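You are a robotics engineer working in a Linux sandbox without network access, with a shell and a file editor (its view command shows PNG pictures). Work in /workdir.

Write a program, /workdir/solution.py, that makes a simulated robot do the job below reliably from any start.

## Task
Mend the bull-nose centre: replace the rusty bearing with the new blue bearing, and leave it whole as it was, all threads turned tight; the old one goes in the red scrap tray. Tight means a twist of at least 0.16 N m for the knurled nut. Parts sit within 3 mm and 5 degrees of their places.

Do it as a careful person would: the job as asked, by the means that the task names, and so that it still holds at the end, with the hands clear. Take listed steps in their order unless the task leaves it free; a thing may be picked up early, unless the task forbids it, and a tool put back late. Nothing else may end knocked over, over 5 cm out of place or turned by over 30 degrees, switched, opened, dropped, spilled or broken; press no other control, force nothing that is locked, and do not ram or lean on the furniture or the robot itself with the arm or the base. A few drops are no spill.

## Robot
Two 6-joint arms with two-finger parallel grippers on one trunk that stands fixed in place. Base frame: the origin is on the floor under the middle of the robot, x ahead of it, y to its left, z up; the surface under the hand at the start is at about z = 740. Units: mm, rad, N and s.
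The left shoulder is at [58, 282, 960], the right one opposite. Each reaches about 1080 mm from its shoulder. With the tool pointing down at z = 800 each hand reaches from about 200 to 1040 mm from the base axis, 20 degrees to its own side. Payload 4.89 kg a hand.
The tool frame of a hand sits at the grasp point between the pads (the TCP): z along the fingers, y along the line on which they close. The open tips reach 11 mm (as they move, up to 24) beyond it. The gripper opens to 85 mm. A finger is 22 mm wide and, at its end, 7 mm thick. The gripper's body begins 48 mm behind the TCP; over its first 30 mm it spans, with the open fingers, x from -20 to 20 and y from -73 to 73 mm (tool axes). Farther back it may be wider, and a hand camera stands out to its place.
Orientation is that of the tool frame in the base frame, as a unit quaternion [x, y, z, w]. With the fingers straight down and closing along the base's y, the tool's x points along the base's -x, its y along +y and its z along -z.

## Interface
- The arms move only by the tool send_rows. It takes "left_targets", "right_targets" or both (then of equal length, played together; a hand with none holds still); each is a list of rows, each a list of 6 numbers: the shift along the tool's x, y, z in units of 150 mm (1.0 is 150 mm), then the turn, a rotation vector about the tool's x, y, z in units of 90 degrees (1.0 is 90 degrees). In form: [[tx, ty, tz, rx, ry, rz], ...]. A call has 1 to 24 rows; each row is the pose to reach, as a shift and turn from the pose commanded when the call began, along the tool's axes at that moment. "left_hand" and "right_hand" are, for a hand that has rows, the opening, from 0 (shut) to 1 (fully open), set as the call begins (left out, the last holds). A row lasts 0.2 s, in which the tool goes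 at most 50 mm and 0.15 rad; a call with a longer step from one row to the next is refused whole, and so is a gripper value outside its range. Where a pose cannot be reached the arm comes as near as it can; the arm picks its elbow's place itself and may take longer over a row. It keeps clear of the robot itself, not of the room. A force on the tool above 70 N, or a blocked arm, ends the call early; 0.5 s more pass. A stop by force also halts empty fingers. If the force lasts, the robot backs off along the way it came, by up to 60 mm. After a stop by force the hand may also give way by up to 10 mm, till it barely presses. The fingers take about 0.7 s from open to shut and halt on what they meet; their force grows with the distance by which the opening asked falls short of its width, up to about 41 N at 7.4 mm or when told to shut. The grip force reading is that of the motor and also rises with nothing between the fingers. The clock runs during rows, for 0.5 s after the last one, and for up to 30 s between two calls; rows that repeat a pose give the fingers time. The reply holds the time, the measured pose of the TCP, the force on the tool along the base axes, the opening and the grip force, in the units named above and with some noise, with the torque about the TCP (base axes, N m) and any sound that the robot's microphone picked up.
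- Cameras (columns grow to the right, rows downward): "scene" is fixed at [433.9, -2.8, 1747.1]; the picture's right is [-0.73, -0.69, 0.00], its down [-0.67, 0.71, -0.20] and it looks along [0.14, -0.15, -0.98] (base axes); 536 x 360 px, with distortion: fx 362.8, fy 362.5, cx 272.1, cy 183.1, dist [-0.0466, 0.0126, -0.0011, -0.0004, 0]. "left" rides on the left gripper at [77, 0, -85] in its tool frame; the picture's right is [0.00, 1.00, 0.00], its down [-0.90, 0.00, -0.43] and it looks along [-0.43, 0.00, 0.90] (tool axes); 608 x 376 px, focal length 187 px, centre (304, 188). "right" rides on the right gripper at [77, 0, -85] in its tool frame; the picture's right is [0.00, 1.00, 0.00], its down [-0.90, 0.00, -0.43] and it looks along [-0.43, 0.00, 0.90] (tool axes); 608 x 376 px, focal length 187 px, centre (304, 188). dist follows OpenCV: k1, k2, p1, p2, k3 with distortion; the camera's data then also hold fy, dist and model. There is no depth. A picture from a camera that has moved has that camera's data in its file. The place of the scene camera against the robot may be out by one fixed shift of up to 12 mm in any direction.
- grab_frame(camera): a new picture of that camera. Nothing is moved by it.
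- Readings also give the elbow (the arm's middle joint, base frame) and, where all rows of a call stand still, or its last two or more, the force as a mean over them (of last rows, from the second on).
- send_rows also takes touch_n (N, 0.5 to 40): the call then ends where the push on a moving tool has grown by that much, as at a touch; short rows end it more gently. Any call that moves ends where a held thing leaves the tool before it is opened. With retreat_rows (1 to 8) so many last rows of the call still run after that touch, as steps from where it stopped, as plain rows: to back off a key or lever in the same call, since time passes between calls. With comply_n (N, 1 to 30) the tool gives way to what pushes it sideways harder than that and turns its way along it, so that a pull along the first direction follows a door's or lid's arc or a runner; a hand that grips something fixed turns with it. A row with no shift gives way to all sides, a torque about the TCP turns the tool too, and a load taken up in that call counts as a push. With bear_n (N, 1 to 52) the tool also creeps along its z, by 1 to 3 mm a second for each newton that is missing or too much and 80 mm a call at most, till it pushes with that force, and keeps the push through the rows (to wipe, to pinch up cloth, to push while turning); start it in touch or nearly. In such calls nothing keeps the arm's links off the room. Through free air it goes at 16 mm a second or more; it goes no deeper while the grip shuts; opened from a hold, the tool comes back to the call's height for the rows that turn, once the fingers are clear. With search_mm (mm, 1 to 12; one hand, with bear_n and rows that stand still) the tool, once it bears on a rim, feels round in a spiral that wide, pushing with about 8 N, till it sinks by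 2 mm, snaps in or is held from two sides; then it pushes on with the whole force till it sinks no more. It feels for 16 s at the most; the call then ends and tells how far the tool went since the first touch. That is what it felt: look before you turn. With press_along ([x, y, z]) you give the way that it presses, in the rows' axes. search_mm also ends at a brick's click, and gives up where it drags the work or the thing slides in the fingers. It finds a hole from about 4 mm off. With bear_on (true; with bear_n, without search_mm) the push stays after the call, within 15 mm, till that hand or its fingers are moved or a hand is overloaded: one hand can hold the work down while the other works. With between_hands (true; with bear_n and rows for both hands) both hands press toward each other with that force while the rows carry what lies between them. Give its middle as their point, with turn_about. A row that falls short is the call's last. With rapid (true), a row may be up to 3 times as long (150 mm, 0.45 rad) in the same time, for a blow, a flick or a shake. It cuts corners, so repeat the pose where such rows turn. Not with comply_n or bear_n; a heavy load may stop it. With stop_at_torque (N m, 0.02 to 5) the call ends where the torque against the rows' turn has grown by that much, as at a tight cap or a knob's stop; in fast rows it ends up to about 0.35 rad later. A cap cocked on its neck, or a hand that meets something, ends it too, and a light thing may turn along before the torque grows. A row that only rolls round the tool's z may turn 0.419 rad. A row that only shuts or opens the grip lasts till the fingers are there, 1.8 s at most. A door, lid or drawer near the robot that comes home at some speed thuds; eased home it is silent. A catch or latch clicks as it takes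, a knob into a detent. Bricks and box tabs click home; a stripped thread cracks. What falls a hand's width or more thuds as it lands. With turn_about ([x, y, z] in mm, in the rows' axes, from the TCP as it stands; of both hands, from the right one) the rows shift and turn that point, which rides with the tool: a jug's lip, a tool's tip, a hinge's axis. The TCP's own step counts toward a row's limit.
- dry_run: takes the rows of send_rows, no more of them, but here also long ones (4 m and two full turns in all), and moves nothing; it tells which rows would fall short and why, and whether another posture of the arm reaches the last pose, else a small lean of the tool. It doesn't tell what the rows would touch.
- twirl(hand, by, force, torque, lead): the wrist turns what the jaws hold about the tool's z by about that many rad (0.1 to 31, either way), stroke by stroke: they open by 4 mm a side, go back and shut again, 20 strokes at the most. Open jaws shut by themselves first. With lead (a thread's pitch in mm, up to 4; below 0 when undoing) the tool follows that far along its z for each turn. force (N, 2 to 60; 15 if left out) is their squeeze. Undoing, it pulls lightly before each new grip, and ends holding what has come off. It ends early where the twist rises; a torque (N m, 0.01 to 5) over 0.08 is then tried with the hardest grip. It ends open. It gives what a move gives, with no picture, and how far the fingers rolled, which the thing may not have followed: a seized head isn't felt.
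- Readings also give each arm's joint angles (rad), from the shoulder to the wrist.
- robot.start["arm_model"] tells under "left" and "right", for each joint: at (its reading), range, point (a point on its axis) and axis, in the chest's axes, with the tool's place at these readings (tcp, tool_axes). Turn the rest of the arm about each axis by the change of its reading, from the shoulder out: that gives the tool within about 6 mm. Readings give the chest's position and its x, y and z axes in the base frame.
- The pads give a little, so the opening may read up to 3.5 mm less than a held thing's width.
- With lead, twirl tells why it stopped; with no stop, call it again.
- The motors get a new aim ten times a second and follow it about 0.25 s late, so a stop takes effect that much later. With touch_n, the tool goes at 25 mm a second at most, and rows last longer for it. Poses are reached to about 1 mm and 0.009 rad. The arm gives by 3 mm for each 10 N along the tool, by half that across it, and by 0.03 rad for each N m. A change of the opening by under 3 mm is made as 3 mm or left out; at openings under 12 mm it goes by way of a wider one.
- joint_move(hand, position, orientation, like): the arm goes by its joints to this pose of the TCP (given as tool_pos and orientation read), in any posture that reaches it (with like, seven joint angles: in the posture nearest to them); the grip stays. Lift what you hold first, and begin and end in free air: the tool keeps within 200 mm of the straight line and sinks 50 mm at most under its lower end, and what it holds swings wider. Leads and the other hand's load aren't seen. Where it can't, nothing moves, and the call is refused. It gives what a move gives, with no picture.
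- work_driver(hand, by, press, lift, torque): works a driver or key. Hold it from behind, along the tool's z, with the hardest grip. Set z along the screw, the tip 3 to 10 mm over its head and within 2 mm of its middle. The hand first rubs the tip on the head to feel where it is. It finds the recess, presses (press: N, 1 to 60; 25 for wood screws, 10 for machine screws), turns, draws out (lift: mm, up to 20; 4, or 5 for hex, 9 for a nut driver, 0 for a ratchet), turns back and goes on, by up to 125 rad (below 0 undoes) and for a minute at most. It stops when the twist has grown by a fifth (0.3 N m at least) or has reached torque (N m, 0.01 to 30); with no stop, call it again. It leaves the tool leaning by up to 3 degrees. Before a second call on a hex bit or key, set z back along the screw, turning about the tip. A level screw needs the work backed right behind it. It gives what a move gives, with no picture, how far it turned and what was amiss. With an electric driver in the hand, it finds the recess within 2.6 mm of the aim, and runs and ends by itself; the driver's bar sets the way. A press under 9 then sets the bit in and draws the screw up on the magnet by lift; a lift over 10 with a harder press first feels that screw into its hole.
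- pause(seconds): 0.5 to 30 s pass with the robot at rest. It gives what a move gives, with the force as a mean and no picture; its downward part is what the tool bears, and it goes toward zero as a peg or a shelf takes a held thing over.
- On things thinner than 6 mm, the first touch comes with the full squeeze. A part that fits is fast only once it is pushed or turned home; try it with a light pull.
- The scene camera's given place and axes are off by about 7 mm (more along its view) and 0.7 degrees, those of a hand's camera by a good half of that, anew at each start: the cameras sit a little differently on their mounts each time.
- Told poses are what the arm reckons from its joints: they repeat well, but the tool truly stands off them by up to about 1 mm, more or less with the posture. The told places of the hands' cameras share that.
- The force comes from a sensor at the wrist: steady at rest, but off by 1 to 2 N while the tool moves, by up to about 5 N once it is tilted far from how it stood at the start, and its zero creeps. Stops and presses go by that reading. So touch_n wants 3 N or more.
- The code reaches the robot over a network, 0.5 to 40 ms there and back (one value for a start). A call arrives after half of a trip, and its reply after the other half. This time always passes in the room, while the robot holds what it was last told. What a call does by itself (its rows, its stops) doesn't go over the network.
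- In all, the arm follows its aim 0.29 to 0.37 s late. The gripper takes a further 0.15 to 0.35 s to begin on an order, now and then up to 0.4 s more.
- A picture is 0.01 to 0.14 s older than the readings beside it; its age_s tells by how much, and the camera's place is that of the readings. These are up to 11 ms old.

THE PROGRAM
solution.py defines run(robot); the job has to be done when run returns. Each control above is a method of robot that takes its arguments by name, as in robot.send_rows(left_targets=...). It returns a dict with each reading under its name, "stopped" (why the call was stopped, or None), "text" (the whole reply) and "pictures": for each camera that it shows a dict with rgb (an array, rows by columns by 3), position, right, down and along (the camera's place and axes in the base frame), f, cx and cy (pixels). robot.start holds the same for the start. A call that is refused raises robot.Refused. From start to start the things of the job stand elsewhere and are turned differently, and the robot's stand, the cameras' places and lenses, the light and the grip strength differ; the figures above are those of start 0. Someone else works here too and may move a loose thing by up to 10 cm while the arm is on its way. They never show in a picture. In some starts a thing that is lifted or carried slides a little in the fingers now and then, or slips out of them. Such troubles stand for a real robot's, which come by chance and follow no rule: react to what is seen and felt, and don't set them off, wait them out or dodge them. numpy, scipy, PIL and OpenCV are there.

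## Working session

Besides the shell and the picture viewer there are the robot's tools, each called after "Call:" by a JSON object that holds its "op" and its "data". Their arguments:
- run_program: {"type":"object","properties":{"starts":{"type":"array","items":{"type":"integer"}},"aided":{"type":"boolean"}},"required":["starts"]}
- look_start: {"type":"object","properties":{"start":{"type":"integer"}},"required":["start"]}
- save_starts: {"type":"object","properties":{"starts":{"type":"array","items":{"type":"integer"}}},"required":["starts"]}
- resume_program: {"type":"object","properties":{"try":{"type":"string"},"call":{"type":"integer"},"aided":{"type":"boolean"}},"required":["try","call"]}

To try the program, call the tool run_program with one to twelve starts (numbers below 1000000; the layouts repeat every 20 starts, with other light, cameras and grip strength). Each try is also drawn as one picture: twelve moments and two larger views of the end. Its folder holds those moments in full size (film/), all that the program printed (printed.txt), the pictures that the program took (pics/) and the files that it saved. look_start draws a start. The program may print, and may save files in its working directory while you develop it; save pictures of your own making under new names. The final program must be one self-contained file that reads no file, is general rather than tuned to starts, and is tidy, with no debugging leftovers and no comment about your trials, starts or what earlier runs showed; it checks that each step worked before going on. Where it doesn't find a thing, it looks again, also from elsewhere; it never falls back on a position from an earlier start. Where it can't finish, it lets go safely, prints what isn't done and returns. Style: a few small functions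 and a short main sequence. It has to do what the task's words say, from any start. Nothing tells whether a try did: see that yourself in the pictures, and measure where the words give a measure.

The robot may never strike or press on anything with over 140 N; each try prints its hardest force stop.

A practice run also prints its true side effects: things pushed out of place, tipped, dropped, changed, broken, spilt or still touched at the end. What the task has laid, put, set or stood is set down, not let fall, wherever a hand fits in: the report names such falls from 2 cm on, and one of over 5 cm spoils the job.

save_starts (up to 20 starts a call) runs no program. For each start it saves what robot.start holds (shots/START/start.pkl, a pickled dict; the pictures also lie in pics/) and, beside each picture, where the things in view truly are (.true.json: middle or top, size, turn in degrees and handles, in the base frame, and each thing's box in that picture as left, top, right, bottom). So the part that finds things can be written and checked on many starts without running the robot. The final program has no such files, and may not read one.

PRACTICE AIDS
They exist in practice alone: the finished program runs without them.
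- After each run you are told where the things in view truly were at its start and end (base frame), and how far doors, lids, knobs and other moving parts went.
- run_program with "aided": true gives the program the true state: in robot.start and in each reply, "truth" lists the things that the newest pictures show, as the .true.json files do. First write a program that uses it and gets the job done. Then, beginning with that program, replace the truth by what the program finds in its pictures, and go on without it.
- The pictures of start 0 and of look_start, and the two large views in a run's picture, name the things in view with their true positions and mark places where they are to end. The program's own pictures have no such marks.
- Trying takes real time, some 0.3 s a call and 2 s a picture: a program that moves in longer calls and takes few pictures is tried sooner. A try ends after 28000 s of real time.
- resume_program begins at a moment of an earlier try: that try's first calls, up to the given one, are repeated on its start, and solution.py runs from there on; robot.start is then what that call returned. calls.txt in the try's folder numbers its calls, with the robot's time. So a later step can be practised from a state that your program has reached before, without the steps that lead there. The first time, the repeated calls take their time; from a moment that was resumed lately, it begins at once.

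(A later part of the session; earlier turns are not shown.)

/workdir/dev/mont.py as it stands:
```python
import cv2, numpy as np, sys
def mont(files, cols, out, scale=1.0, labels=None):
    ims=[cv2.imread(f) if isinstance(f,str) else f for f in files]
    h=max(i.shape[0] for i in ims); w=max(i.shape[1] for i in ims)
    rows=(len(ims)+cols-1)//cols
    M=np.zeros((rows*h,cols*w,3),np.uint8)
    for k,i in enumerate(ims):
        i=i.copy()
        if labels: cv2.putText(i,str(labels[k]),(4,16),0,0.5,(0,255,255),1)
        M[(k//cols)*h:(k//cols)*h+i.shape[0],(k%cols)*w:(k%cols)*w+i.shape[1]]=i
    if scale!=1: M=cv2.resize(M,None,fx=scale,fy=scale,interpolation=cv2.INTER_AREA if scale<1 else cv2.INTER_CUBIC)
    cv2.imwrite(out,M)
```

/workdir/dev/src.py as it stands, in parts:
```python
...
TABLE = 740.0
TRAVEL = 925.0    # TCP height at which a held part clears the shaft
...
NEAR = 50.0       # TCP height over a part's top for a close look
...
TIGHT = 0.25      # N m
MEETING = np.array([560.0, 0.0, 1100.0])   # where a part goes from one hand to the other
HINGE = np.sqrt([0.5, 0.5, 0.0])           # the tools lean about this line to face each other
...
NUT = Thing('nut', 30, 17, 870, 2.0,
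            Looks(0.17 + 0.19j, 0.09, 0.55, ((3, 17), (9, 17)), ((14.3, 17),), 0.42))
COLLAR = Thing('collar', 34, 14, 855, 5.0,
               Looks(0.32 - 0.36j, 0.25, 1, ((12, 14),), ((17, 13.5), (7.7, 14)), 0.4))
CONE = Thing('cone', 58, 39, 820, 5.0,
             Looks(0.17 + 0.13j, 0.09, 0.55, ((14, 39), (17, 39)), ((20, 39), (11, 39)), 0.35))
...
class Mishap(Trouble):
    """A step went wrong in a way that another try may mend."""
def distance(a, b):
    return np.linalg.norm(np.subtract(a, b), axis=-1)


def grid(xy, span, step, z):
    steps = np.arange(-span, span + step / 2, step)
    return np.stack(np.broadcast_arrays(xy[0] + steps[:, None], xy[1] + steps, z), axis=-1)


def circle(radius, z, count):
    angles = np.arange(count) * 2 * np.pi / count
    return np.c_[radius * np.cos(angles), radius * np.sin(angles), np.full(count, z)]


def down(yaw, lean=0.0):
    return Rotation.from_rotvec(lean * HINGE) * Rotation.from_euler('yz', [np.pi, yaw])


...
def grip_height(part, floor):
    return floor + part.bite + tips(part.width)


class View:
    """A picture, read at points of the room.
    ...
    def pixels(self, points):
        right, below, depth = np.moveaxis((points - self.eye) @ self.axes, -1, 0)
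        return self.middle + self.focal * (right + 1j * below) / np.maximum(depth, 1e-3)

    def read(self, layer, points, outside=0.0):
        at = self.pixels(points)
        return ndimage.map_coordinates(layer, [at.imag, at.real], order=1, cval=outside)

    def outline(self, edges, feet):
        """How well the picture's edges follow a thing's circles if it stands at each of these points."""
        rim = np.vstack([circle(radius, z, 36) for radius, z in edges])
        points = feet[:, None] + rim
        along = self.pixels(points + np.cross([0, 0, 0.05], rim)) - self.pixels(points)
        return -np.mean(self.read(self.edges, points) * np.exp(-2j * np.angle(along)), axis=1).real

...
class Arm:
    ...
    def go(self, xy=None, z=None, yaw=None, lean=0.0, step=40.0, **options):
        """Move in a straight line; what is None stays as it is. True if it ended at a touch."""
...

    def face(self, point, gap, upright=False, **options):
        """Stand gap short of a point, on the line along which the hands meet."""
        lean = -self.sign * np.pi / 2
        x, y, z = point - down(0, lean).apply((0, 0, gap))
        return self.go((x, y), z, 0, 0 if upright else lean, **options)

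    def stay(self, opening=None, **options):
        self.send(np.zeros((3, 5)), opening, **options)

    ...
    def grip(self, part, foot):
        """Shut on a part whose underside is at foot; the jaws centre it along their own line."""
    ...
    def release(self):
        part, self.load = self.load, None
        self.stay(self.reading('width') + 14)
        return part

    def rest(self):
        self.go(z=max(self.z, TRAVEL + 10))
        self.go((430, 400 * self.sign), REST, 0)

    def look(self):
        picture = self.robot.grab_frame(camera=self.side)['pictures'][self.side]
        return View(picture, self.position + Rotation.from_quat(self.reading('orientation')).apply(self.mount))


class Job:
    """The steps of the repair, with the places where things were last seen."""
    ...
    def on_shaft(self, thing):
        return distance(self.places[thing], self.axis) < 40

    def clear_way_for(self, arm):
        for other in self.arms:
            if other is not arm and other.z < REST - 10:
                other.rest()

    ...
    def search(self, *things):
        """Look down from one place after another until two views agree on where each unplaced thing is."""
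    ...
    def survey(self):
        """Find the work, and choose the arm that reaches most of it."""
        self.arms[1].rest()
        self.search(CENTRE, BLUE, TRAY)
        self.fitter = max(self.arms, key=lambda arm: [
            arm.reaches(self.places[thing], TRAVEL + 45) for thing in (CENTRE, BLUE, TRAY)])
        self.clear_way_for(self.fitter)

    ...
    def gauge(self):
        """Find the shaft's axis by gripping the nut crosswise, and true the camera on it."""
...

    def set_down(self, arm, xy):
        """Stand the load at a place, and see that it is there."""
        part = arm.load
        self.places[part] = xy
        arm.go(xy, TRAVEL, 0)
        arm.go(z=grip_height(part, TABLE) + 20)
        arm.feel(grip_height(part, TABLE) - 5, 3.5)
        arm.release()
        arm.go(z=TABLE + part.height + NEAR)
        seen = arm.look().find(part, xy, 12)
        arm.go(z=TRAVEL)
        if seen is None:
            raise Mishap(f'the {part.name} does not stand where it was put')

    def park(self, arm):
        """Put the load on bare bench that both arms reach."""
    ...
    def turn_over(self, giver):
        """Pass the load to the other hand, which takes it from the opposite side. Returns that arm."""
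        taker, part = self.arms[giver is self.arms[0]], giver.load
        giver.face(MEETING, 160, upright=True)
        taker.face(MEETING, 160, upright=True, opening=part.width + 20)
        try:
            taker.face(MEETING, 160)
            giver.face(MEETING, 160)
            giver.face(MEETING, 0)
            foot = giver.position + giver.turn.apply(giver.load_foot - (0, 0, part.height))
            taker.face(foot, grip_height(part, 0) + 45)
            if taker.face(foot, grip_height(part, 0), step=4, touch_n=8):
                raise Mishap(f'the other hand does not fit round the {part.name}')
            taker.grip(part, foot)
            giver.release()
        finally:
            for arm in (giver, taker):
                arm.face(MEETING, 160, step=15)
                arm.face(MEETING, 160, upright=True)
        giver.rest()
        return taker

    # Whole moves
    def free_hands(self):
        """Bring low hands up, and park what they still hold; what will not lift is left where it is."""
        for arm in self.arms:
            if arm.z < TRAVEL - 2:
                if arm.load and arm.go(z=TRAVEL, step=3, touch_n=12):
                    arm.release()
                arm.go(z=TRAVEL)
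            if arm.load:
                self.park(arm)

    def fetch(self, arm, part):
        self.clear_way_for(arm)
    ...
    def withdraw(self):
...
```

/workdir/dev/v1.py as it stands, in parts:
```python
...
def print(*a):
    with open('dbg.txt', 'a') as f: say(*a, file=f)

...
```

View /workdir/runs/028_start32/film.png

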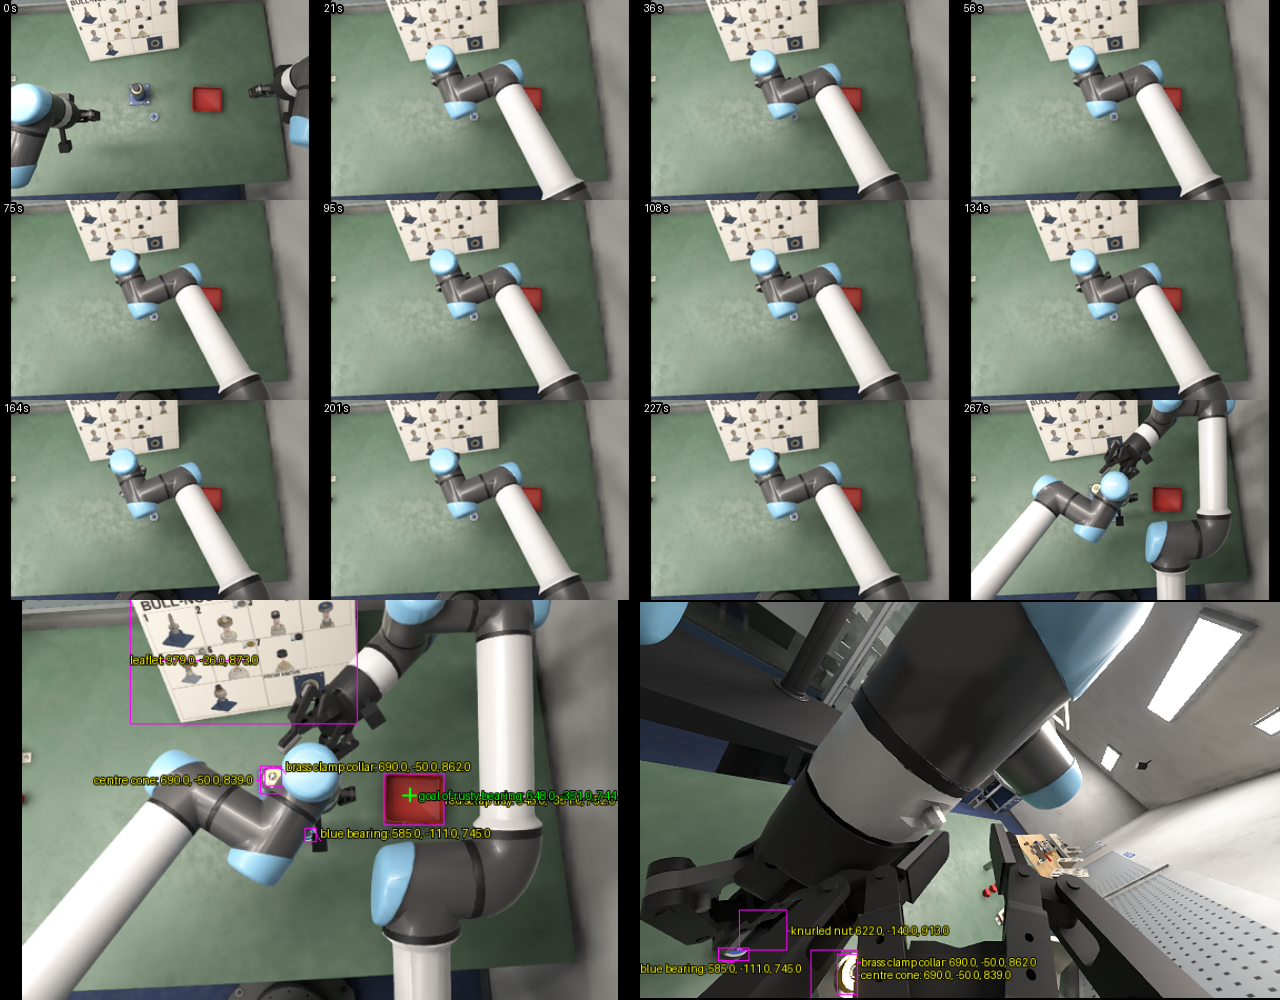

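```bash
cd /workdir/dev; python - <<'EOF'
s=open('src.py').read()
s=s.replace("MEETING = np.array([560.0, 0.0, 1100.0])","MEETING = np.array([520.0, 0.0, 1100.0])")
a=s.index('    def face('); b=s.index('    def stay(')
s=s[:a]+'''    def face(self, point=MEETING, gap=130.0, upright=False, **options):
        """Stand gap short of a point, on the line along which the hands meet."""
        lean = -self.sign * np.pi / 2
        x, y, z = point - down(0, lean).apply((0, 0, gap))
        return self.go((x, y), z, 0, 0 if upright else lean, **options)

'''+s[b:]
a=s.index('        taker, part = self.arms[giver is'); b=s.index('        giver.rest()')
s=s[:a]+'''        taker, part = self.arms[giver is self.arms[0]], giver.load
        giver.face(upright=True)
        giver.face()
        taker.face(upright=True, opening=part.width + 20)
        taker.face()
        try:
            giver.face(gap=0)
            foot = giver.position + giver.turn.apply(giver.load_foot - (0, 0, part.height))
            taker.face(foot, grip_height(part, 0) + 45)
            if taker.face(foot, grip_height(part, 0), step=4, touch_n=8):
                raise Mishap(f'the other hand does not fit round the {part.name}')
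            taker.grip(part, foot)
            giver.release()
        finally:
            giver.face(step=15)
            taker.face(step=15)
        self.clear_way_for(taker)
        taker.face(upright=True)
        return taker
'''+s[b:].replace("        giver.rest()\n        return taker\n","",1)
s=s.replace('''            if arm.load:
                self.park(arm)
''','''            if arm.load:
                self.clear_way_for(arm)
                self.park(arm)
''')
open('src.py','w').write(s)
EOF
sed -n '/def turn_over/,/def fetch/p' src.py
cat > flip.py <<'EOF'

def run(robot):
    job = Job(robot); job.survey(); job.gauge()
    for part in (NUT, COLLAR, CONE):
        try:
            job.fetch(job.fitter, part)
            arm = job.turn_over(job.fitter)
            job.park(arm)
        except (Mishap, robot.Refused) as m: print(m)
        arm = job.fitter; job.free_hands(); job.clear_way_for(arm)
        xy = job.places[part]
        if job.on_shaft(part): break
        def hover(): arm.go(xy, TRAVEL, 0); arm.look()
        def pick_up():
            for yaw in (0, 0.7):
                arm.go(xy, TABLE + part.height + NEAR, yaw, opening=part.width + 20); arm.look()
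            arm.go(z=TRAVEL)
        hover(); pick_up()
    job.withdraw()
EOF
cat src.py flip.py wrap.py > ../solution.py
```

```text
    def turn_over(self, giver):
        """Pass the load to the other hand, which takes it from the opposite side. Returns that arm."""
        taker, part = self.arms[giver is self.arms[0]], giver.load
        giver.face(upright=True)
        giver.face()
        taker.face(upright=True, opening=part.width + 20)
        taker.face()
        try:
            giver.face(gap=0)
            foot = giver.position + giver.turn.apply(giver.load_foot - (0, 0, part.height))
            taker.face(foot, grip_height(part, 0) + 45)
            if taker.face(foot, grip_height(part, 0), step=4, touch_n=8):
                raise Mishap(f'the other hand does not fit round the {part.name}')
            taker.grip(part, foot)
            giver.release()
        finally:
            giver.face(step=15)
            taker.face(step=15)
        self.clear_way_for(taker)
        taker.face(upright=True)
        return taker

    # Whole moves

    def free_hands(self):
        """Bring low hands up, and park what they still hold; what will not lift is left where it is."""
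        for arm in self.arms:
            if arm.z < TRAVEL - 2:
                if arm.load and arm.go(z=TRAVEL, step=3, touch_n=12):
                    arm.release()
                arm.go(z=TRAVEL)
            if arm.load:
                self.clear_way_for(arm)
                self.park(arm)

    def fetch(self, arm, part):
```

Call:
{"op": "run_program", "data": {"starts": [32,46,35,38,40,41], "aided": true}}

```text
start 32: the program ran to its end; ended at 493 s after 194 calls; force stops 0; side effects: none; picture: runs/029_start32/film.png
truly, at the start (base frame, mm): blue bearing middle [585.0, -111.0, 745.0], turned -91.0 degrees; centre cone middle [690.0, -50.0, 839.0], turned -90.0 degrees; brass clamp collar middle [690.0, -50.0, 862.0], turned -90.0 degrees; knurled nut middle [690.0, -50.0, 878.0], turned -90.0 degrees; centre scrap top [648.0, -351.0, 744.0], turned -95.0 degrees; red scrap tray middle [648.0, -351.0, 752.0], turned -95.0 degrees
truly, at the end (base frame, mm): 
the cone does not stand where it was put

start 46: the program ran to its end; ended at 494 s after 198 calls; force stops 0; side effects: none; picture: runs/029_start46/film.png
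truly, at the start (base frame, mm): blue bearing middle [828.0, 51.0, 745.0], turned -160.0 degrees; centre cone middle [740.0, 50.0, 839.0], turned -90.0 degrees; brass clamp collar middle [740.0, 50.0, 862.0], turned -90.0 degrees; knurled nut middle [740.0, 50.0, 878.0], turned -90.0 degrees; centre scrap top [508.0, -86.0, 744.0], turned 64.0 degrees; red scrap tray middle [508.0, -86.0, 752.0], turned 64.0 degrees
truly, at the end (base frame, mm): 
the cone does not stand where it was put

start 35: the program ran to its end; ended at 484 s after 194 calls; force stops 0; side effects: none; picture: runs/029_start35/film.png
truly, at the start (base frame, mm): blue bearing middle [488.0, -1.0, 745.0], turned 103.0 degrees; centre cone middle [640.0, 50.0, 839.0], turned -90.0 degrees; brass clamp collar middle [640.0, 50.0, 862.0], turned -90.0 degrees; knurled nut middle [640.0, 50.0, 878.0], turned -90.0 degrees; centre scrap top [527.0, -236.0, 744.0], turned -77.0 degrees; red scrap tray middle [527.0, -236.0, 752.0], turned -77.0 degrees
truly, at the end (base frame, mm): 
the nut does not stand where it was put
the cone does not stand where it was put

start 38: the program ran to its end; ended at 491 s after 194 calls; force stops 0; side effects: none; picture: runs/029_start38/film.png
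truly, at the start (base frame, mm): blue bearing middle [766.0, 0.0, 745.0], turned -65.0 degrees; centre cone middle [640.0, 0.0, 839.0], turned -90.0 degrees; brass clamp collar middle [640.0, 0.0, 862.0], turned -90.0 degrees; knurled nut middle [640.0, 0.0, 878.0], turned -90.0 degrees; centre scrap top [644.0, -251.0, 744.0], turned -123.0 degrees; red scrap tray middle [644.0, -251.0, 752.0], turned -123.0 degrees
truly, at the end (base frame, mm): thrust bearing middle [640.0, 0.0, 824.0], turned -90.0 degrees; spacer sleeve middle [640.0, 0.0, 837.0], turned -90.0 degrees; blue bearing middle [766.0, 0.0, 745.0], turned -65.0 degrees; centre cone middle [566.0, -111.0, 759.0], turned 180.0 degrees; brass clamp collar middle [513.0, 44.0, 747.0], turned 167.0 degrees; knurled nut middle [513.0, -44.0, 748.0], turned 73.0 degrees; rusty bearing middle [640.0, 0.0, 849.0], turned -90.0 degrees; centre scrap top [644.0, -251.0, 744.0], turned -123.0 degrees
the cone does not stand where it was put

start 40: the program ran to its end; ended at 470 s after 191 calls; force stops 0; side effects: none; picture: runs/029_start40/film.png
truly, at the start (base frame, mm): blue bearing middle [525.0, 41.0, 745.0], turned -58.0 degrees; centre cone middle [640.0, 50.0, 839.0], turned -90.0 degrees; brass clamp collar middle [640.0, 50.0, 862.0], turned -90.0 degrees; knurled nut middle [640.0, 50.0, 878.0], turned -90.0 degrees; centre scrap top [667.0, -128.0, 744.0], turned 137.0 degrees; red scrap tray middle [667.0, -128.0, 752.0], turned 137.0 degrees
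truly, at the end (base frame, mm): 
the nut slipped out of the hand
the cone does not stand where it was put

start 41: the program ran to its end; ended at 472 s after 191 calls; force stops 0; side effects: none; picture: runs/029_start41/film.png
truly, at the start (base frame, mm): blue bearing middle [662.0, 19.0, 745.0], turned 162.0 degrees; centre cone middle [740.0, 50.0, 839.0], turned -90.0 degrees; brass clamp collar middle [740.0, 50.0, 862.0], turned -90.0 degrees; knurled nut middle [740.0, 50.0, 878.0], turned -90.0 degrees; centre scrap top [758.0, -95.0, 744.0], turned -5.0 degrees
truly, at the end (base frame, mm): thrust bearing middle [740.0, 50.0, 824.0], turned -90.0 degrees; spacer sleeve middle [740.0, 50.0, 837.0], turned -90.0 degrees; blue bearing middle [662.0, 19.0, 745.0], turned 162.0 degrees; centre cone middle [467.0, 135.0, 759.0], turned 176.0 degrees; brass clamp collar middle [604.0, -82.0, 747.0], turned 180.0 degrees; knurled nut middle [569.0, 15.0, 748.0], turned 74.0 degrees; rusty bearing middle [740.0, 50.0, 849.0], turned -90.0 degrees; centre scrap top [758.0, -95.0, 744.0], turned -5.0 degrees
the cone slipped out of the hand
```

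```bash
cd /workdir/runs; for s in 32 46 35 38 40 41; do echo == $s; grep -E "TRUTH.*tilt ([1-9])|!!!|turn_over/grip" 029_start$s/dbg.txt | cut -c1-110; done; grep -E "turn_over" 029_start46/dbg.txt | head -14 | cut -c1-200; cat ../dev/e10.py
```

```text
== 32
 86 t=256 l turn_over/grip [495.9, 24.2, 1098.4] F=[-2.0, -0.6, -1.4] w=29.5   
      TRUTH knurled nut [427.0, 92.0, 1083.0] tilt 179
      TRUTH knurled nut [562.0, -6.0, 748.0] tilt 180
126 t=344 l turn_over/grip [489.9, 30.0, 1099.6] F=[-2.8, -2.1, -0.8] w=34.0   
      TRUTH brass clamp collar [427.0, 92.0, 1078.0] tilt 180
      TRUTH brass clamp collar [687.0, -187.0, 747.0] tilt 180
167 t=438 l turn_over/grip [513.0, 7.0, 1100.4] F=[-2.1, -2.0, -1.3] w=57.6   
      TRUTH centre cone [427.0, 92.0, 1095.0] tilt 179
!!! Mishap the cone does not stand where it was put
== 46
 90 t=258 r turn_over/grip [543.8, -24.2, 1099.6] F=[1.4, 1.6, 0.7] w=29.7   
      TRUTH knurled nut [612.0, -92.0, 1085.0] tilt 180
130 t=346 r turn_over/grip [549.4, -30.7, 1100.8] F=[1.0, 1.5, 1.2] w=34.0   
171 t=439 r turn_over/grip [527.0, -8.8, 1100.1] F=[1.4, 1.3, -0.2] w=57.8   
!!! Mishap the cone does not stand where it was put
== 35
 86 t=250 l turn_over/grip [495.3, 24.5, 1099.8] F=[-2.5, -2.8, 1.1] w=28.8   
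      TRUTH knurled nut [428.0, 92.0, 1083.0] tilt 180
      TRUTH knurled nut [512.0, 95.0, 748.0] tilt 180
!!! Mishap the nut does not stand where it was put
126 t=337 l turn_over/grip [489.3, 30.5, 1100.0] F=[-3.4, -2.7, 1.1] w=33.9   
      TRUTH brass clamp collar [428.0, 92.0, 1077.0] tilt 180
167 t=430 l turn_over/grip [512.7, 7.1, 1099.4] F=[-2.8, -2.7, 2.2] w=57.7   
!!! Mishap the cone does not stand where it was put
== 38
 86 t=254 l turn_over/grip [496.0, 24.2, 1100.0] F=[-1.5, -0.7, 1.2] w=28.7   
      TRUTH knurled nut [428.0, 92.0, 1083.0] tilt 180
      TRUTH knurled nut [513.0, -44.0, 748.0] tilt 180
126 t=343 l turn_over/grip [489.9, 30.4, 1100.4] F=[-1.8, -0.3, 0.6] w=33.9   
      TRUTH brass clamp collar [428.0, 93.0, 1078.0] tilt 180
      TRUTH brass clamp collar [513.0, 44.0, 747.0] tilt 180
167 t=436 l turn_over/grip [512.9, 6.4, 1100.4] F=[-1.7, 0.1, 0.3] w=57.7   
      TRUTH centre cone [429.0, 93.0, 1095.0] tilt 179
      TRUTH centre cone [566.0, -111.0, 759.0] tilt 180
!!! Mishap the cone does not stand where it was put
== 40
 86 t=247 l turn_over/grip [495.9, 25.1, 1099.9] F=[-1.4, 2.0, 0.0] w=28.7   
      TRUTH knurled nut [427.0, 92.0, 1084.0] tilt 180
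!!! Mishap the nut slipped out of the hand
      TRUTH knurled nut [536.0, 119.0, 748.0] tilt 180
123 t=326 l turn_over/grip [489.4, 30.2, 1100.1] F=[-0.1, 2.3, -1.3] w=33.9   
      TRUTH brass clamp collar [428.0, 93.0, 1080.0] tilt 179
164 t=416 l turn_over/grip [512.0, 6.9, 1100.2] F=[-0.2, 3.0, -1.2] w=57.7   
!!! Mishap the cone does not stand where it was put
== 41
 88 t=251 l turn_over/grip [495.4, 23.5, 1098.8] F=[1.8, -1.4, -4.8] w=28.9   
      TRUTH knurled nut [427.0, 92.0, 1084.0] tilt 179
      TRUTH knurled nut [569.0, 15.0, 748.0] tilt 180
128 t=337 l turn_over/grip [489.8, 30.6, 1099.1] F=[0.6, -2.4, -4.2] w=34.1   
      TRUTH brass clamp collar [428.0, 93.0, 1079.0] tilt 180
      TRUTH brass clamp collar [604.0, -82.0, 747.0] tilt 180
169 t=428 l turn_over/grip [512.4, 5.8, 1101.1] F=[0.6, -2.1, -4.7] w=57.7   
      TRUTH centre cone [428.0, 92.0, 1095.0] tilt 179
!!! Mishap the cone slipped out of the hand
      TRUTH centre cone [467.0, 135.0, 759.0] tilt 180
 83 t=239 l turn_over/face [428.3, 91.5, 1099.7] F=[-0.2, 0.0, -1.1] w=29.7  [0.452, -0.033, 0.0, 1.714, 1.677, 1.569, 0.454][44.0, 419.9, 1385.0] 
 84 t=243 l turn_over/face [428.2, 92.0, 1100.2] F=[-1.2, 5.5, 1.8] w=29.7  [0.11, 0.227, 0.0, 2.609, 4.407, 0.895, 0.785][154.0, 402.1, 1374.1] 
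 85 t=246 r turn_over/face [611.6, -92.4, 1100.4] F=[0.0, -1.0, 0.1] w=50.5  [0.325, 0.326, 0.0, 1.297, 1.621, 1.571, 0.326][187.1, -370.1, 1363.0] 
 86 t=250 r turn_over/face [612.5, -92.4, 1100.0] F=[0.9, 1.2, -0.6] w=50.5  [0.03, 0.909, 0.0, 0.714, 0.054, 0.75, -0.782][394.9, -403.0, 1221.1] 
 87 t=251 l turn_over/face [519.9, -0.8, 1100.2] F=[-0.1, 5.8, 2.6] w=29.7  [0.353, 0.424, 0.0, 2.234, 4.227, 1.138, 0.785][221.9, 353.2, 1346.9] 
 88 t=253 r turn_over/face [575.9, -57.1, 1099.9] F=[0.7, 0.9, -0.2] w=50.2  [0.082, 0.82, 0.0, 0.878, 0.129, 0.7, -0.784][368.9, -387.0, 1250.2] 
 89 t=256 r turn_over/face [543.6, -24.3, 1099.4] F=[0.7, 0.9, -0.5] w=50.2  [0.134, 0.757, 0.0, 0.99, 0.18, 0.648, -0.782][348.0, -374.0, 1268.9] 
 90 t=258 r turn_over/grip [543.8, -24.2, 1099.6] F=[1.4, 1.6, 0.7] w=29.7   
 91 t=260 l turn_over/release [519.9, 0.4, 1099.8] F=[0.2, 5.8, 3.1] w=43.6   
 92 t=263 l turn_over/face [428.0, 91.2, 1100.3] F=[0.2, 5.5, 3.4] w=43.6  [0.113, 0.225, 0.0, 2.609, 4.403, 0.897, 0.785][153.0, 401.9, 1374.0] 
 93 t=265 r turn_over/face [611.7, -93.2, 1100.1] F=[0.5, 1.6, -0.3] w=29.7  [0.03, 0.908, 0.0, 0.717, 0.058, 0.752, -0.782][395.0, -403.0, 1222.1] 
 94 t=269 l turn_over/clear_way_for/rest [428.2, 91.8, 1101.1] F=[-0.4, 0.6, -1.2] w=43.6   
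 95 t=271 l turn_over/clear_way_for/rest [429.7, 399.0, 1128.7] F=[0.0, -0.8, -0.4] w=43.6   
 96 t=275 r turn_over/face [612.4, -91.4, 1101.0] F=[0.1, -0.7, -0.9] w=29.7  [0.326, 0.326, 0.0, 1.295, 1.625, 1.569, 0.328][187.1, -369.8, 1363.1] 
import pickle,sys,glob,re
from src import *
from mont import mont
ims=[];labs=[]
def crop(e,t,label):
    v=View(e['pic'],e['pic']['position']); foot=np.array(t['centre'],float)
    c=v.pixels(foot); r=int(abs(v.pixels(foot+[0,30,0])-c))+2
    im=cv2.getRectSubPix(e['pic']['rgb'][...,::-1].copy(),(2*r,2*r),(float(c.real),float(c.imag)))
    ims.append(cv2.resize(((im/255.)**0.7*255).astype(np.uint8),(200,200),interpolation=cv2.INTER_CUBIC)); labs.append(label)
for run,name in (('023_start47','brass clamp collar'),('023_start49','brass clamp collar'),('023_start51','knurled nut'),('023_start53','blue bearing'),('020_start33','blue bearing')):
    k=0; seen=set()
    for e in pickle.load(open(f'../runs/{run}/log.pkl','rb')):
        for t in e['truth']:
            key=(e['tag'].split('/')[-2]=='hover',t.get('tilt'))
            if t['name']==name and t['foot_top_z'][0]<745 and distance(t['centre'][:2],e['pos'][:2])<30 and key not in seen:
                seen.add(key); crop(e,t,f"{run[-2:]} {e['tag'].split('/')[-2]} {t['tilt']}")
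mont(ims,7,'m1.png',labels=labs)
```

```bash
cd /workdir/dev; cat > e11.py <<'EOF'
import pickle,sys,glob,re
from src import *
from mont import mont
NAMES={'knurled nut':NUT,'brass clamp collar':COLLAR,'centre cone':CONE}
def samples(pat):
    for f in sorted(glob.glob(f'../runs/{pat}/log.pkl')):
        known={}
        for e in pickle.load(open(f,'rb')):
            for t in e['truth'] or []:
                if 'centre' in t: known[t['name']]=t
            if e['pos'] is None: continue
            for t in e['truth'] or []:
                if t['name'] in NAMES and t['foot_top_z'][0]<745 and distance(t['centre'][:2],e['pos'][:2])<30:
                    yield f.split('/')[-2],e,t
def crop(e,t,half=30):
    v=View(e['pic'],e['pic']['position']); foot=np.array(t['centre'],float)
    c=v.pixels(foot); r=int(abs(v.pixels(foot+[0,half,0])-c))+2
    im=cv2.getRectSubPix(e['pic']['rgb'][...,::-1].copy(),(2*r,2*r),(float(c.real),float(c.imag)))
    return cv2.resize(((im/255.)**0.7*255).astype(np.uint8),(160,160),interpolation=cv2.INTER_CUBIC)
if __name__=='__main__':
    ims=[];labs=[]
    for name in NAMES:
        for pat,tl in (('029_*',180),('022_start3[5-9]',0),('022_start4[0-1]',0)):
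            seen=set(); 
            for run,e,t in samples(pat):
                if t['name']==name and abs(t['tilt']-tl)<5 and e['pos'][2]<860 and run not in seen and 'pick_up' in e['tag']:
                    seen.add(run); ims.append(crop(e,t,42 if 'cone' in name else 27)); labs.append(f"{run[-2:]} {t['tilt']}")
        while len(ims)%8: ims.append(np.zeros((160,160,3),np.uint8)); labs.append('')
    mont(ims,8,'m1.png',labels=labs)
EOF
python e11.py
```

```text
(no output)
```

View /workdir/dev/m1.png

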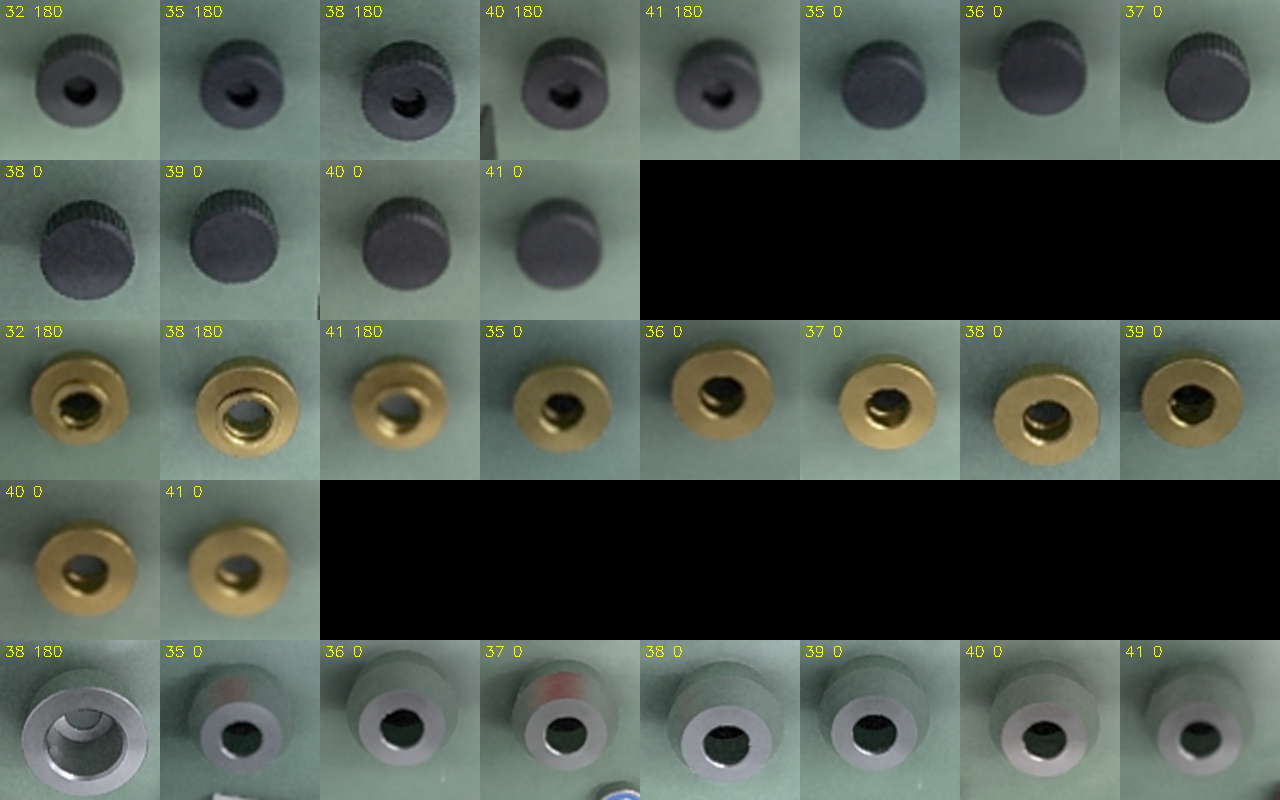

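```bash
cd /workdir/dev; cat > e12.py <<'EOF'
import pickle,sys,glob,re
from src import *
from multiprocessing import Pool
NAMES={'nut':NUT,'collar':COLLAR,'cone':CONE}
FL={NUT:NUT.looks._replace(face=((10,17),),edges=((14.3,17),(6,17))),
    COLLAR:COLLAR.looks._replace(face=((13.5,10),),edges=((17,9.5),(10.3,14),(7.7,14))),
    CONE:CONE.looks._replace(face=((23,39),),edges=((28.7,39),(17.7,39)))}
def best(v,looks,around,span,floor=TABLE):
    tint, spread, grain, face, edges, clarity = looks
    coloured = 1.0 * ((np.abs(v.tint - tint) < spread) & (np.abs(v.edges) < grain))
    feet = grid(around, span, 2.0, floor).reshape(-1, 3)
    for radius, z in face:
        feet = feet[v.read(coloured, feet[:, None] + circle(radius, z, 8)).mean(axis=1) > 0.55]
    if not len(feet): return 0,None
    scores = v.outline(edges, feet)
    sizes = [np.multiply(edges, (size, 1)) for size in np.linspace(0.94, 1.06, 13)]
    for step in (0.5, 0.1):
        feet = grid(feet[scores.argmax()], 4 * step, step, floor).reshape(-1, 3)
        scores = np.max([v.outline(c, feet) for c in sizes], axis=0)
    return scores.max(), feet[scores.argmax(),:2]
def one(f):
    run=f.split('/')[-2]; out=[]
    L=pickle.load(open(f,'rb')); txt=open(f.replace('log.pkl','dbg.txt')).read()
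    flipped=run.startswith('029')
    for e in L:
        if e['pos'] is None: continue
        last=e['tag'].split('/')[-2] if '/' in e['tag'] else ''
        if flipped:
            if last not in('pick_up','hover','set_down'): continue
            k=len(re.findall('turn_over/grip',txt.split(f"\n{e['n']-1:3d} t=")[0] if f"\n{e['n']-1:3d} t=" in txt else txt.split(f"\n{e['n']-2:3d} t=")[0]))
            thing=(NUT,COLLAR,CONE)[k-1]
            if run[-2:]=='40' and thing is NUT or run[-2:]=='41' and thing is CONE: continue
        else:
            m=re.search(rf"FIND {e['n']} (nut|collar|cone) span (12|130): \[",txt)
            if not m: continue
            thing=NAMES[m[1]]
            if run in('023_start47','023_start51'): continue
        v=View(e['pic'],e['pic']['position'])
        a,pa=best(v,thing.looks,e['pos'],24); b,pb=best(v,FL[thing],e['pos'],24)
        out.append((thing.name,flipped,last=='hover',a,b,run,e['n'],None if pb is None else (pb-e['pos'][:2]).round(1)))
    return out
if __name__=='__main__':
    fs=sorted(glob.glob('../runs/029_*/log.pkl')+glob.glob('../runs/02[23]_*/log.pkl'))
    R=sum(Pool(4).map(one,fs),[])
    for name in NAMES:
        for fl in (True,False):
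            for hv in (False,True):
                r=[x for x in R if x[:3]==(name,fl,hv)]; A=np.array([x[3:5] for x in r])
                print(name,'flipped' if fl else 'upright','hover' if hv else 'near ',len(r),'up',np.percentile(A[:,0],[0,50,100]).round(2),'fl',np.percentile(A[:,1],[0,50,100]).round(2),'fl-up',np.percentile(A[:,1]-A[:,0],[0,50,100]).round(2))
EOF
nproc; time python e12.py
```

```text
2
nut flipped near  15 up [0.   0.48 0.63] fl [0.54 0.58 0.73] fl-up [-0.03  0.08  0.73]
nut flipped hover 5 up [0.   0.57 0.58] fl [0.57 0.59 0.65] fl-up [0.01 0.05 0.65]
nut upright near  49 up [0.6  0.63 0.68] fl [0.27 0.33 0.37] fl-up [-0.36 -0.3  -0.25]
nut upright hover 27 up [0.   0.61 0.67] fl [0.   0.3  0.34] fl-up [-0.35 -0.31  0.  ]
collar flipped near  18 up [0.52 0.59 0.7 ] fl [0.45 0.54 0.67] fl-up [-0.09 -0.04  0.01]
collar flipped hover 6 up [0.66 0.68 0.74] fl [0.59 0.61 0.66] fl-up [-0.09 -0.08 -0.06]
collar upright near  47 up [0.62 0.69 0.74] fl [0.43 0.48 0.54] fl-up [-0.24 -0.2  -0.16]
collar upright hover 26 up [0.   0.73 0.79] fl [0.   0.63 0.69] fl-up [-0.63 -0.1   0.  ]
cone flipped near  15 up [0.24 0.28 0.44] fl [0.53 0.58 0.66] fl-up [0.15 0.3  0.35]
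cone flipped hover 5 up [0.26 0.35 0.39] fl [0.52 0.55 0.64] fl-up [0.16 0.23 0.34]
cone upright near  47 up [0.5  0.58 0.63] fl [0. 0. 0.] fl-up [-0.63 -0.58 -0.5 ]
cone upright hover 29 up [0.   0.71 0.8 ] fl [0. 0. 0.] fl-up [-0.8  -0.71  0.  ]
real	0m23.245s
user	0m42.797s
sys	0m1.883s
```

```bash
cd /workdir/dev; cat > e13.py <<'EOF'
from e12 import *
C=COLLAR.looks
MODELS={'a':C._replace(face=((13.5,10),),edges=((17,9.5),(10.3,14))),
 'b':C._replace(face=((13.5,10),),edges=((17,9.5),(10.8,14))),
 'c':C._replace(face=((13.5,10),),edges=((17,10),(11,12))),
 'd':C._replace(face=((13.5,10),),edges=((17,9.5),(10.5,10))),
 'e':C._replace(face=((13.5,10),),edges=((17,9),(10.5,13),(10.5,10))),}
def load(f):
    run=f.split('/')[-2]; out=[]
    L=pickle.load(open(f,'rb')); txt=open(f.replace('log.pkl','dbg.txt')).read()
    flipped=run.startswith('029')
    for e in L:
        if e['pos'] is None or e['pos'][2]>830: continue
        last=e['tag'].split('/')[-2] if '/' in e['tag'] else ''
        if flipped:
            if last not in('pick_up','set_down'): continue
            k=len(re.findall('turn_over/grip',txt.split(f"\n{e['n']-1:3d} t=")[0]))
            if k!=2: continue
        elif not re.search(rf"FIND {e['n']} collar span 12: \[",txt) or run=='023_start47': continue
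        out.append((flipped,run,e))
    return out
S=sum([load(f) for f in sorted(glob.glob('../runs/029_*/log.pkl')+glob.glob('../runs/02[23]_*/log.pkl'))],[])
pickle.dump(S,open('/tmp/collars.pkl','wb'))
res={k:{True:[],False:[]} for k in MODELS}; prof={True:[],False:[]}
rs=np.arange(6,19,0.5)
for fl,run,e in S:
    v=View(e['pic'],e['pic']['position'])
    for k,m in MODELS.items(): res[k][fl].append(best(v,m,e['pos'],12)[0])
    s,p=best(v,C,e['pos'],12)
    prof[fl].append([v.outline(((r,14),),np.array([[*p,TABLE]]))[0] for r in rs])
for k in MODELS: print(k,'flipped',np.percentile(res[k][True],[0,50,100]).round(2),'upright',np.percentile(res[k][False],[0,50,100]).round(2))
np.set_printoptions(linewidth=200,precision=2,suppress=True)
print(rs)
for fl in (True,False):
    for q in (0,50,100): print(fl,q,np.percentile(prof[fl],q,axis=0))
EOF
python e13.py
```

```text
a flipped [0.47 0.54 0.62] upright [0.38 0.43 0.47]
b flipped [0.46 0.51 0.59] upright [0.35 0.44 0.47]
c flipped [0.44 0.51 0.64] upright [0.34 0.39 0.42]
d flipped [0.45 0.53 0.67] upright [0.4  0.45 0.48]
e flipped [0.4  0.47 0.6 ] upright [0.35 0.39 0.43]
[ 6.   6.5  7.   7.5  8.   8.5  9.   9.5 10.  10.5 11.  11.5 12.  12.5 13.  13.5 14.  14.5 15.  15.5 16.  16.5 17.  17.5 18.  18.5]
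True 0 [0.33 0.32 0.38 0.39 0.3  0.22 0.16 0.16 0.17 0.14 0.08 0.03 0.02 0.04 0.12 0.09 0.06 0.11 0.23 0.34 0.39 0.44 0.48 0.41 0.38 0.3 ]
True 50 [0.51 0.54 0.54 0.55 0.5  0.43 0.4  0.35 0.3  0.25 0.23 0.22 0.24 0.23 0.25 0.27 0.33 0.39 0.47 0.53 0.58 0.59 0.58 0.55 0.5  0.43]
True 100 [0.74 0.77 0.78 0.81 0.78 0.76 0.68 0.64 0.64 0.54 0.38 0.36 0.41 0.4  0.32 0.36 0.45 0.54 0.6  0.64 0.68 0.65 0.64 0.67 0.68 0.65]
False 0 [ 0.21  0.32  0.45  0.54  0.5   0.35  0.26  0.21  0.14  0.06 -0.01 -0.03 -0.05 -0.06 -0.05 -0.04 -0.05 -0.03  0.02  0.13  0.25  0.37  0.45  0.53  0.5   0.41]
False 50 [ 0.49  0.6   0.7   0.71  0.69  0.58  0.44  0.36  0.27  0.17  0.08  0.03  0.01 -0.    0.01  0.04  0.11  0.24  0.39  0.48  0.54  0.61  0.64  0.64  0.62  0.57]
False 100 [0.75 0.77 0.8  0.8  0.8  0.78 0.7  0.56 0.44 0.35 0.25 0.15 0.08 0.05 0.15 0.27 0.38 0.47 0.56 0.61 0.66 0.68 0.69 0.68 0.69 0.69]
```

```bash
cd /workdir/dev; cat > e14.py <<'EOF'
from e12 import *
TN={NUT:'knurled nut',CONE:'centre cone'}
def one(f):
    run=f.split('/')[-2]; out=[]
    L=pickle.load(open(f,'rb'))
    for e in L:
        if e['pos'] is None: continue
        last=e['tag'].split('/')[-2] if '/' in e['tag'] else ''
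        if last not in('hover','search'): continue
        v=View(e['pic'],e['pic']['position'])
        for th in (NUT,CONE):
            s,p=best(v,FL[th],e['pos'] if last=='hover' else (680,0),130 if last=='hover' else 420)
            if p is not None:
                near=min(e['truth'],key=lambda t:distance(t.get('centre',[0,0])[:2],p)) if e['truth'] else {}
                out.append((round(s,2),th.name,run,e['n'],last,p.round(),near.get('name'),near.get('centre'),near.get('tilt')))
    return out
if __name__=='__main__':
    R=sum(Pool(2).map(one,sorted(glob.glob('../runs/02[23]_*/log.pkl'))),[])
    for name in ('nut','cone'):
        for r in sorted([r for r in R if r[1]==name],key=lambda r:-r[0])[:9]: print(*r)
EOF
time python e14.py
```

```text
0.63 nut 023_start51 85 hover [667. 151.] knurled nut [667.0, 151.0, 748.0] 180
0.63 nut 023_start51 203 hover [698. 117.] knurled nut [696.0, 121.0, 748.0] 180
0.61 nut 023_start51 87 hover [668. 150.] knurled nut [667.0, 151.0, 748.0] 180
0.6 nut 023_start51 4 search [ 662. -141.] blue bearing [664.0, -141.0, 745.0] 0
0.6 nut 023_start52 4 search [ 582. -116.] blue bearing [585.0, -111.0, 745.0] 0
0.6 nut 023_start54 4 search [666. -87.] blue bearing [670.0, -87.0, 745.0] 0
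0.56 nut 023_start51 324 hover [696. 128.] None None None
0.56 nut 023_start51 399 hover [696. 127.] None None None
0.55 nut 022_start41 8 search [662.  16.] blue bearing [662.0, 19.0, 745.0] 0
0.45 cone 023_start50 160 hover [980. -23.] leaflet [1051.0, 76.0, 873.0] 0
0.44 cone 023_start50 8 search [764.  27.] centre cone [740.0, 0.0, 839.0] 0
0.44 cone 023_start53 6 search [1044.  140.] leaflet [968.0, 77.0, 873.0] 0
0.42 cone 022_start42 6 search [1036.  -30.] leaflet [953.0, -53.0, 873.0] 0
0.42 cone 022_start46 6 search [1078.   32.] leaflet [989.0, -16.0, 873.0] 0
0.42 cone 023_start49 6 search [1048.   40.] leaflet [939.0, -6.0, 873.0] 0
0.42 cone 023_start53 86 search [1050.  140.] leaflet [968.0, 77.0, 873.0] 0
0.42 cone 023_start53 169 search [1048.  141.] leaflet [968.0, 77.0, 873.0] 0
0.41 cone 022_start38 6 search [1036.   43.] leaflet [943.0, 1.0, 873.0] 0
real	0m42.015s
user	1m12.750s
sys	0m7.666s
```

```bash
cd /workdir/dev; cat > e15.py <<'EOF'
from e12 import *
def one(f):
    run=f.split('/')[-2]; out=[]
    for e in pickle.load(open(f,'rb')):
        if e['pos'] is None: continue
        last=e['tag'].split('/')[-2] if '/' in e['tag'] else ''
        if last not in('hover','search','pick_up'): continue
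        v=View(e['pic'],e['pic']['position'])
        red, green, blue = cv2.split(np.log(cv2.GaussianBlur(e['pic']['rgb'].astype(float), (0, 0), 0.7) + 12))
        tint, light = red - green + 1j * (blue - green), (red + green + blue) / 3
        light=light-np.median(light[(tint.real < -0.08) & (tint.imag < 0.02) & (light > 3.7)])
        for t in e['truth']:
            if t['name'] in('knurled nut','blue bearing') and t['foot_top_z'][0]<745:
                c=np.array([*t['centre'][:2],TABLE]); px=v.pixels(c)
                if not(20<px.real<590 and 20<px.imag<300): continue
                if t['name']=='knurled nut':
                    s,p=best(v,FL[NUT] if t['tilt']>90 else NUT.looks,c,8)
                else: s,p=best(v,FL[NUT],c,12)
                if s>0.42: out.append((t['name'],last=='search',np.percentile(v.read(light,np.array([*p,TABLE])+circle(10,17,8)),56)))
    return out
if __name__=='__main__':
    R=sum(Pool(2).map(one,sorted(glob.glob('../runs/02[239]_*/log.pkl'))),[])
    for name in ('knurled nut','blue bearing'):
        for far in (True,False):
            a=[r[2] for r in R if r[:2]==(name,far)]
            if a: print(name,'far' if far else 'near',len(a),np.percentile(a,[0,5,50,95,100]).round(2))
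EOF
time python e15.py
```

```text
knurled nut far 4 [-0.53 -0.52 -0.3  -0.01  0.01]
knurled nut near 229 [-1.08 -1.03 -0.39  0.23  0.59]
blue bearing far 8 [0.31 0.35 0.56 0.59 0.6 ]
real	0m16.222s
user	0m30.001s
sys	0m1.265s
```

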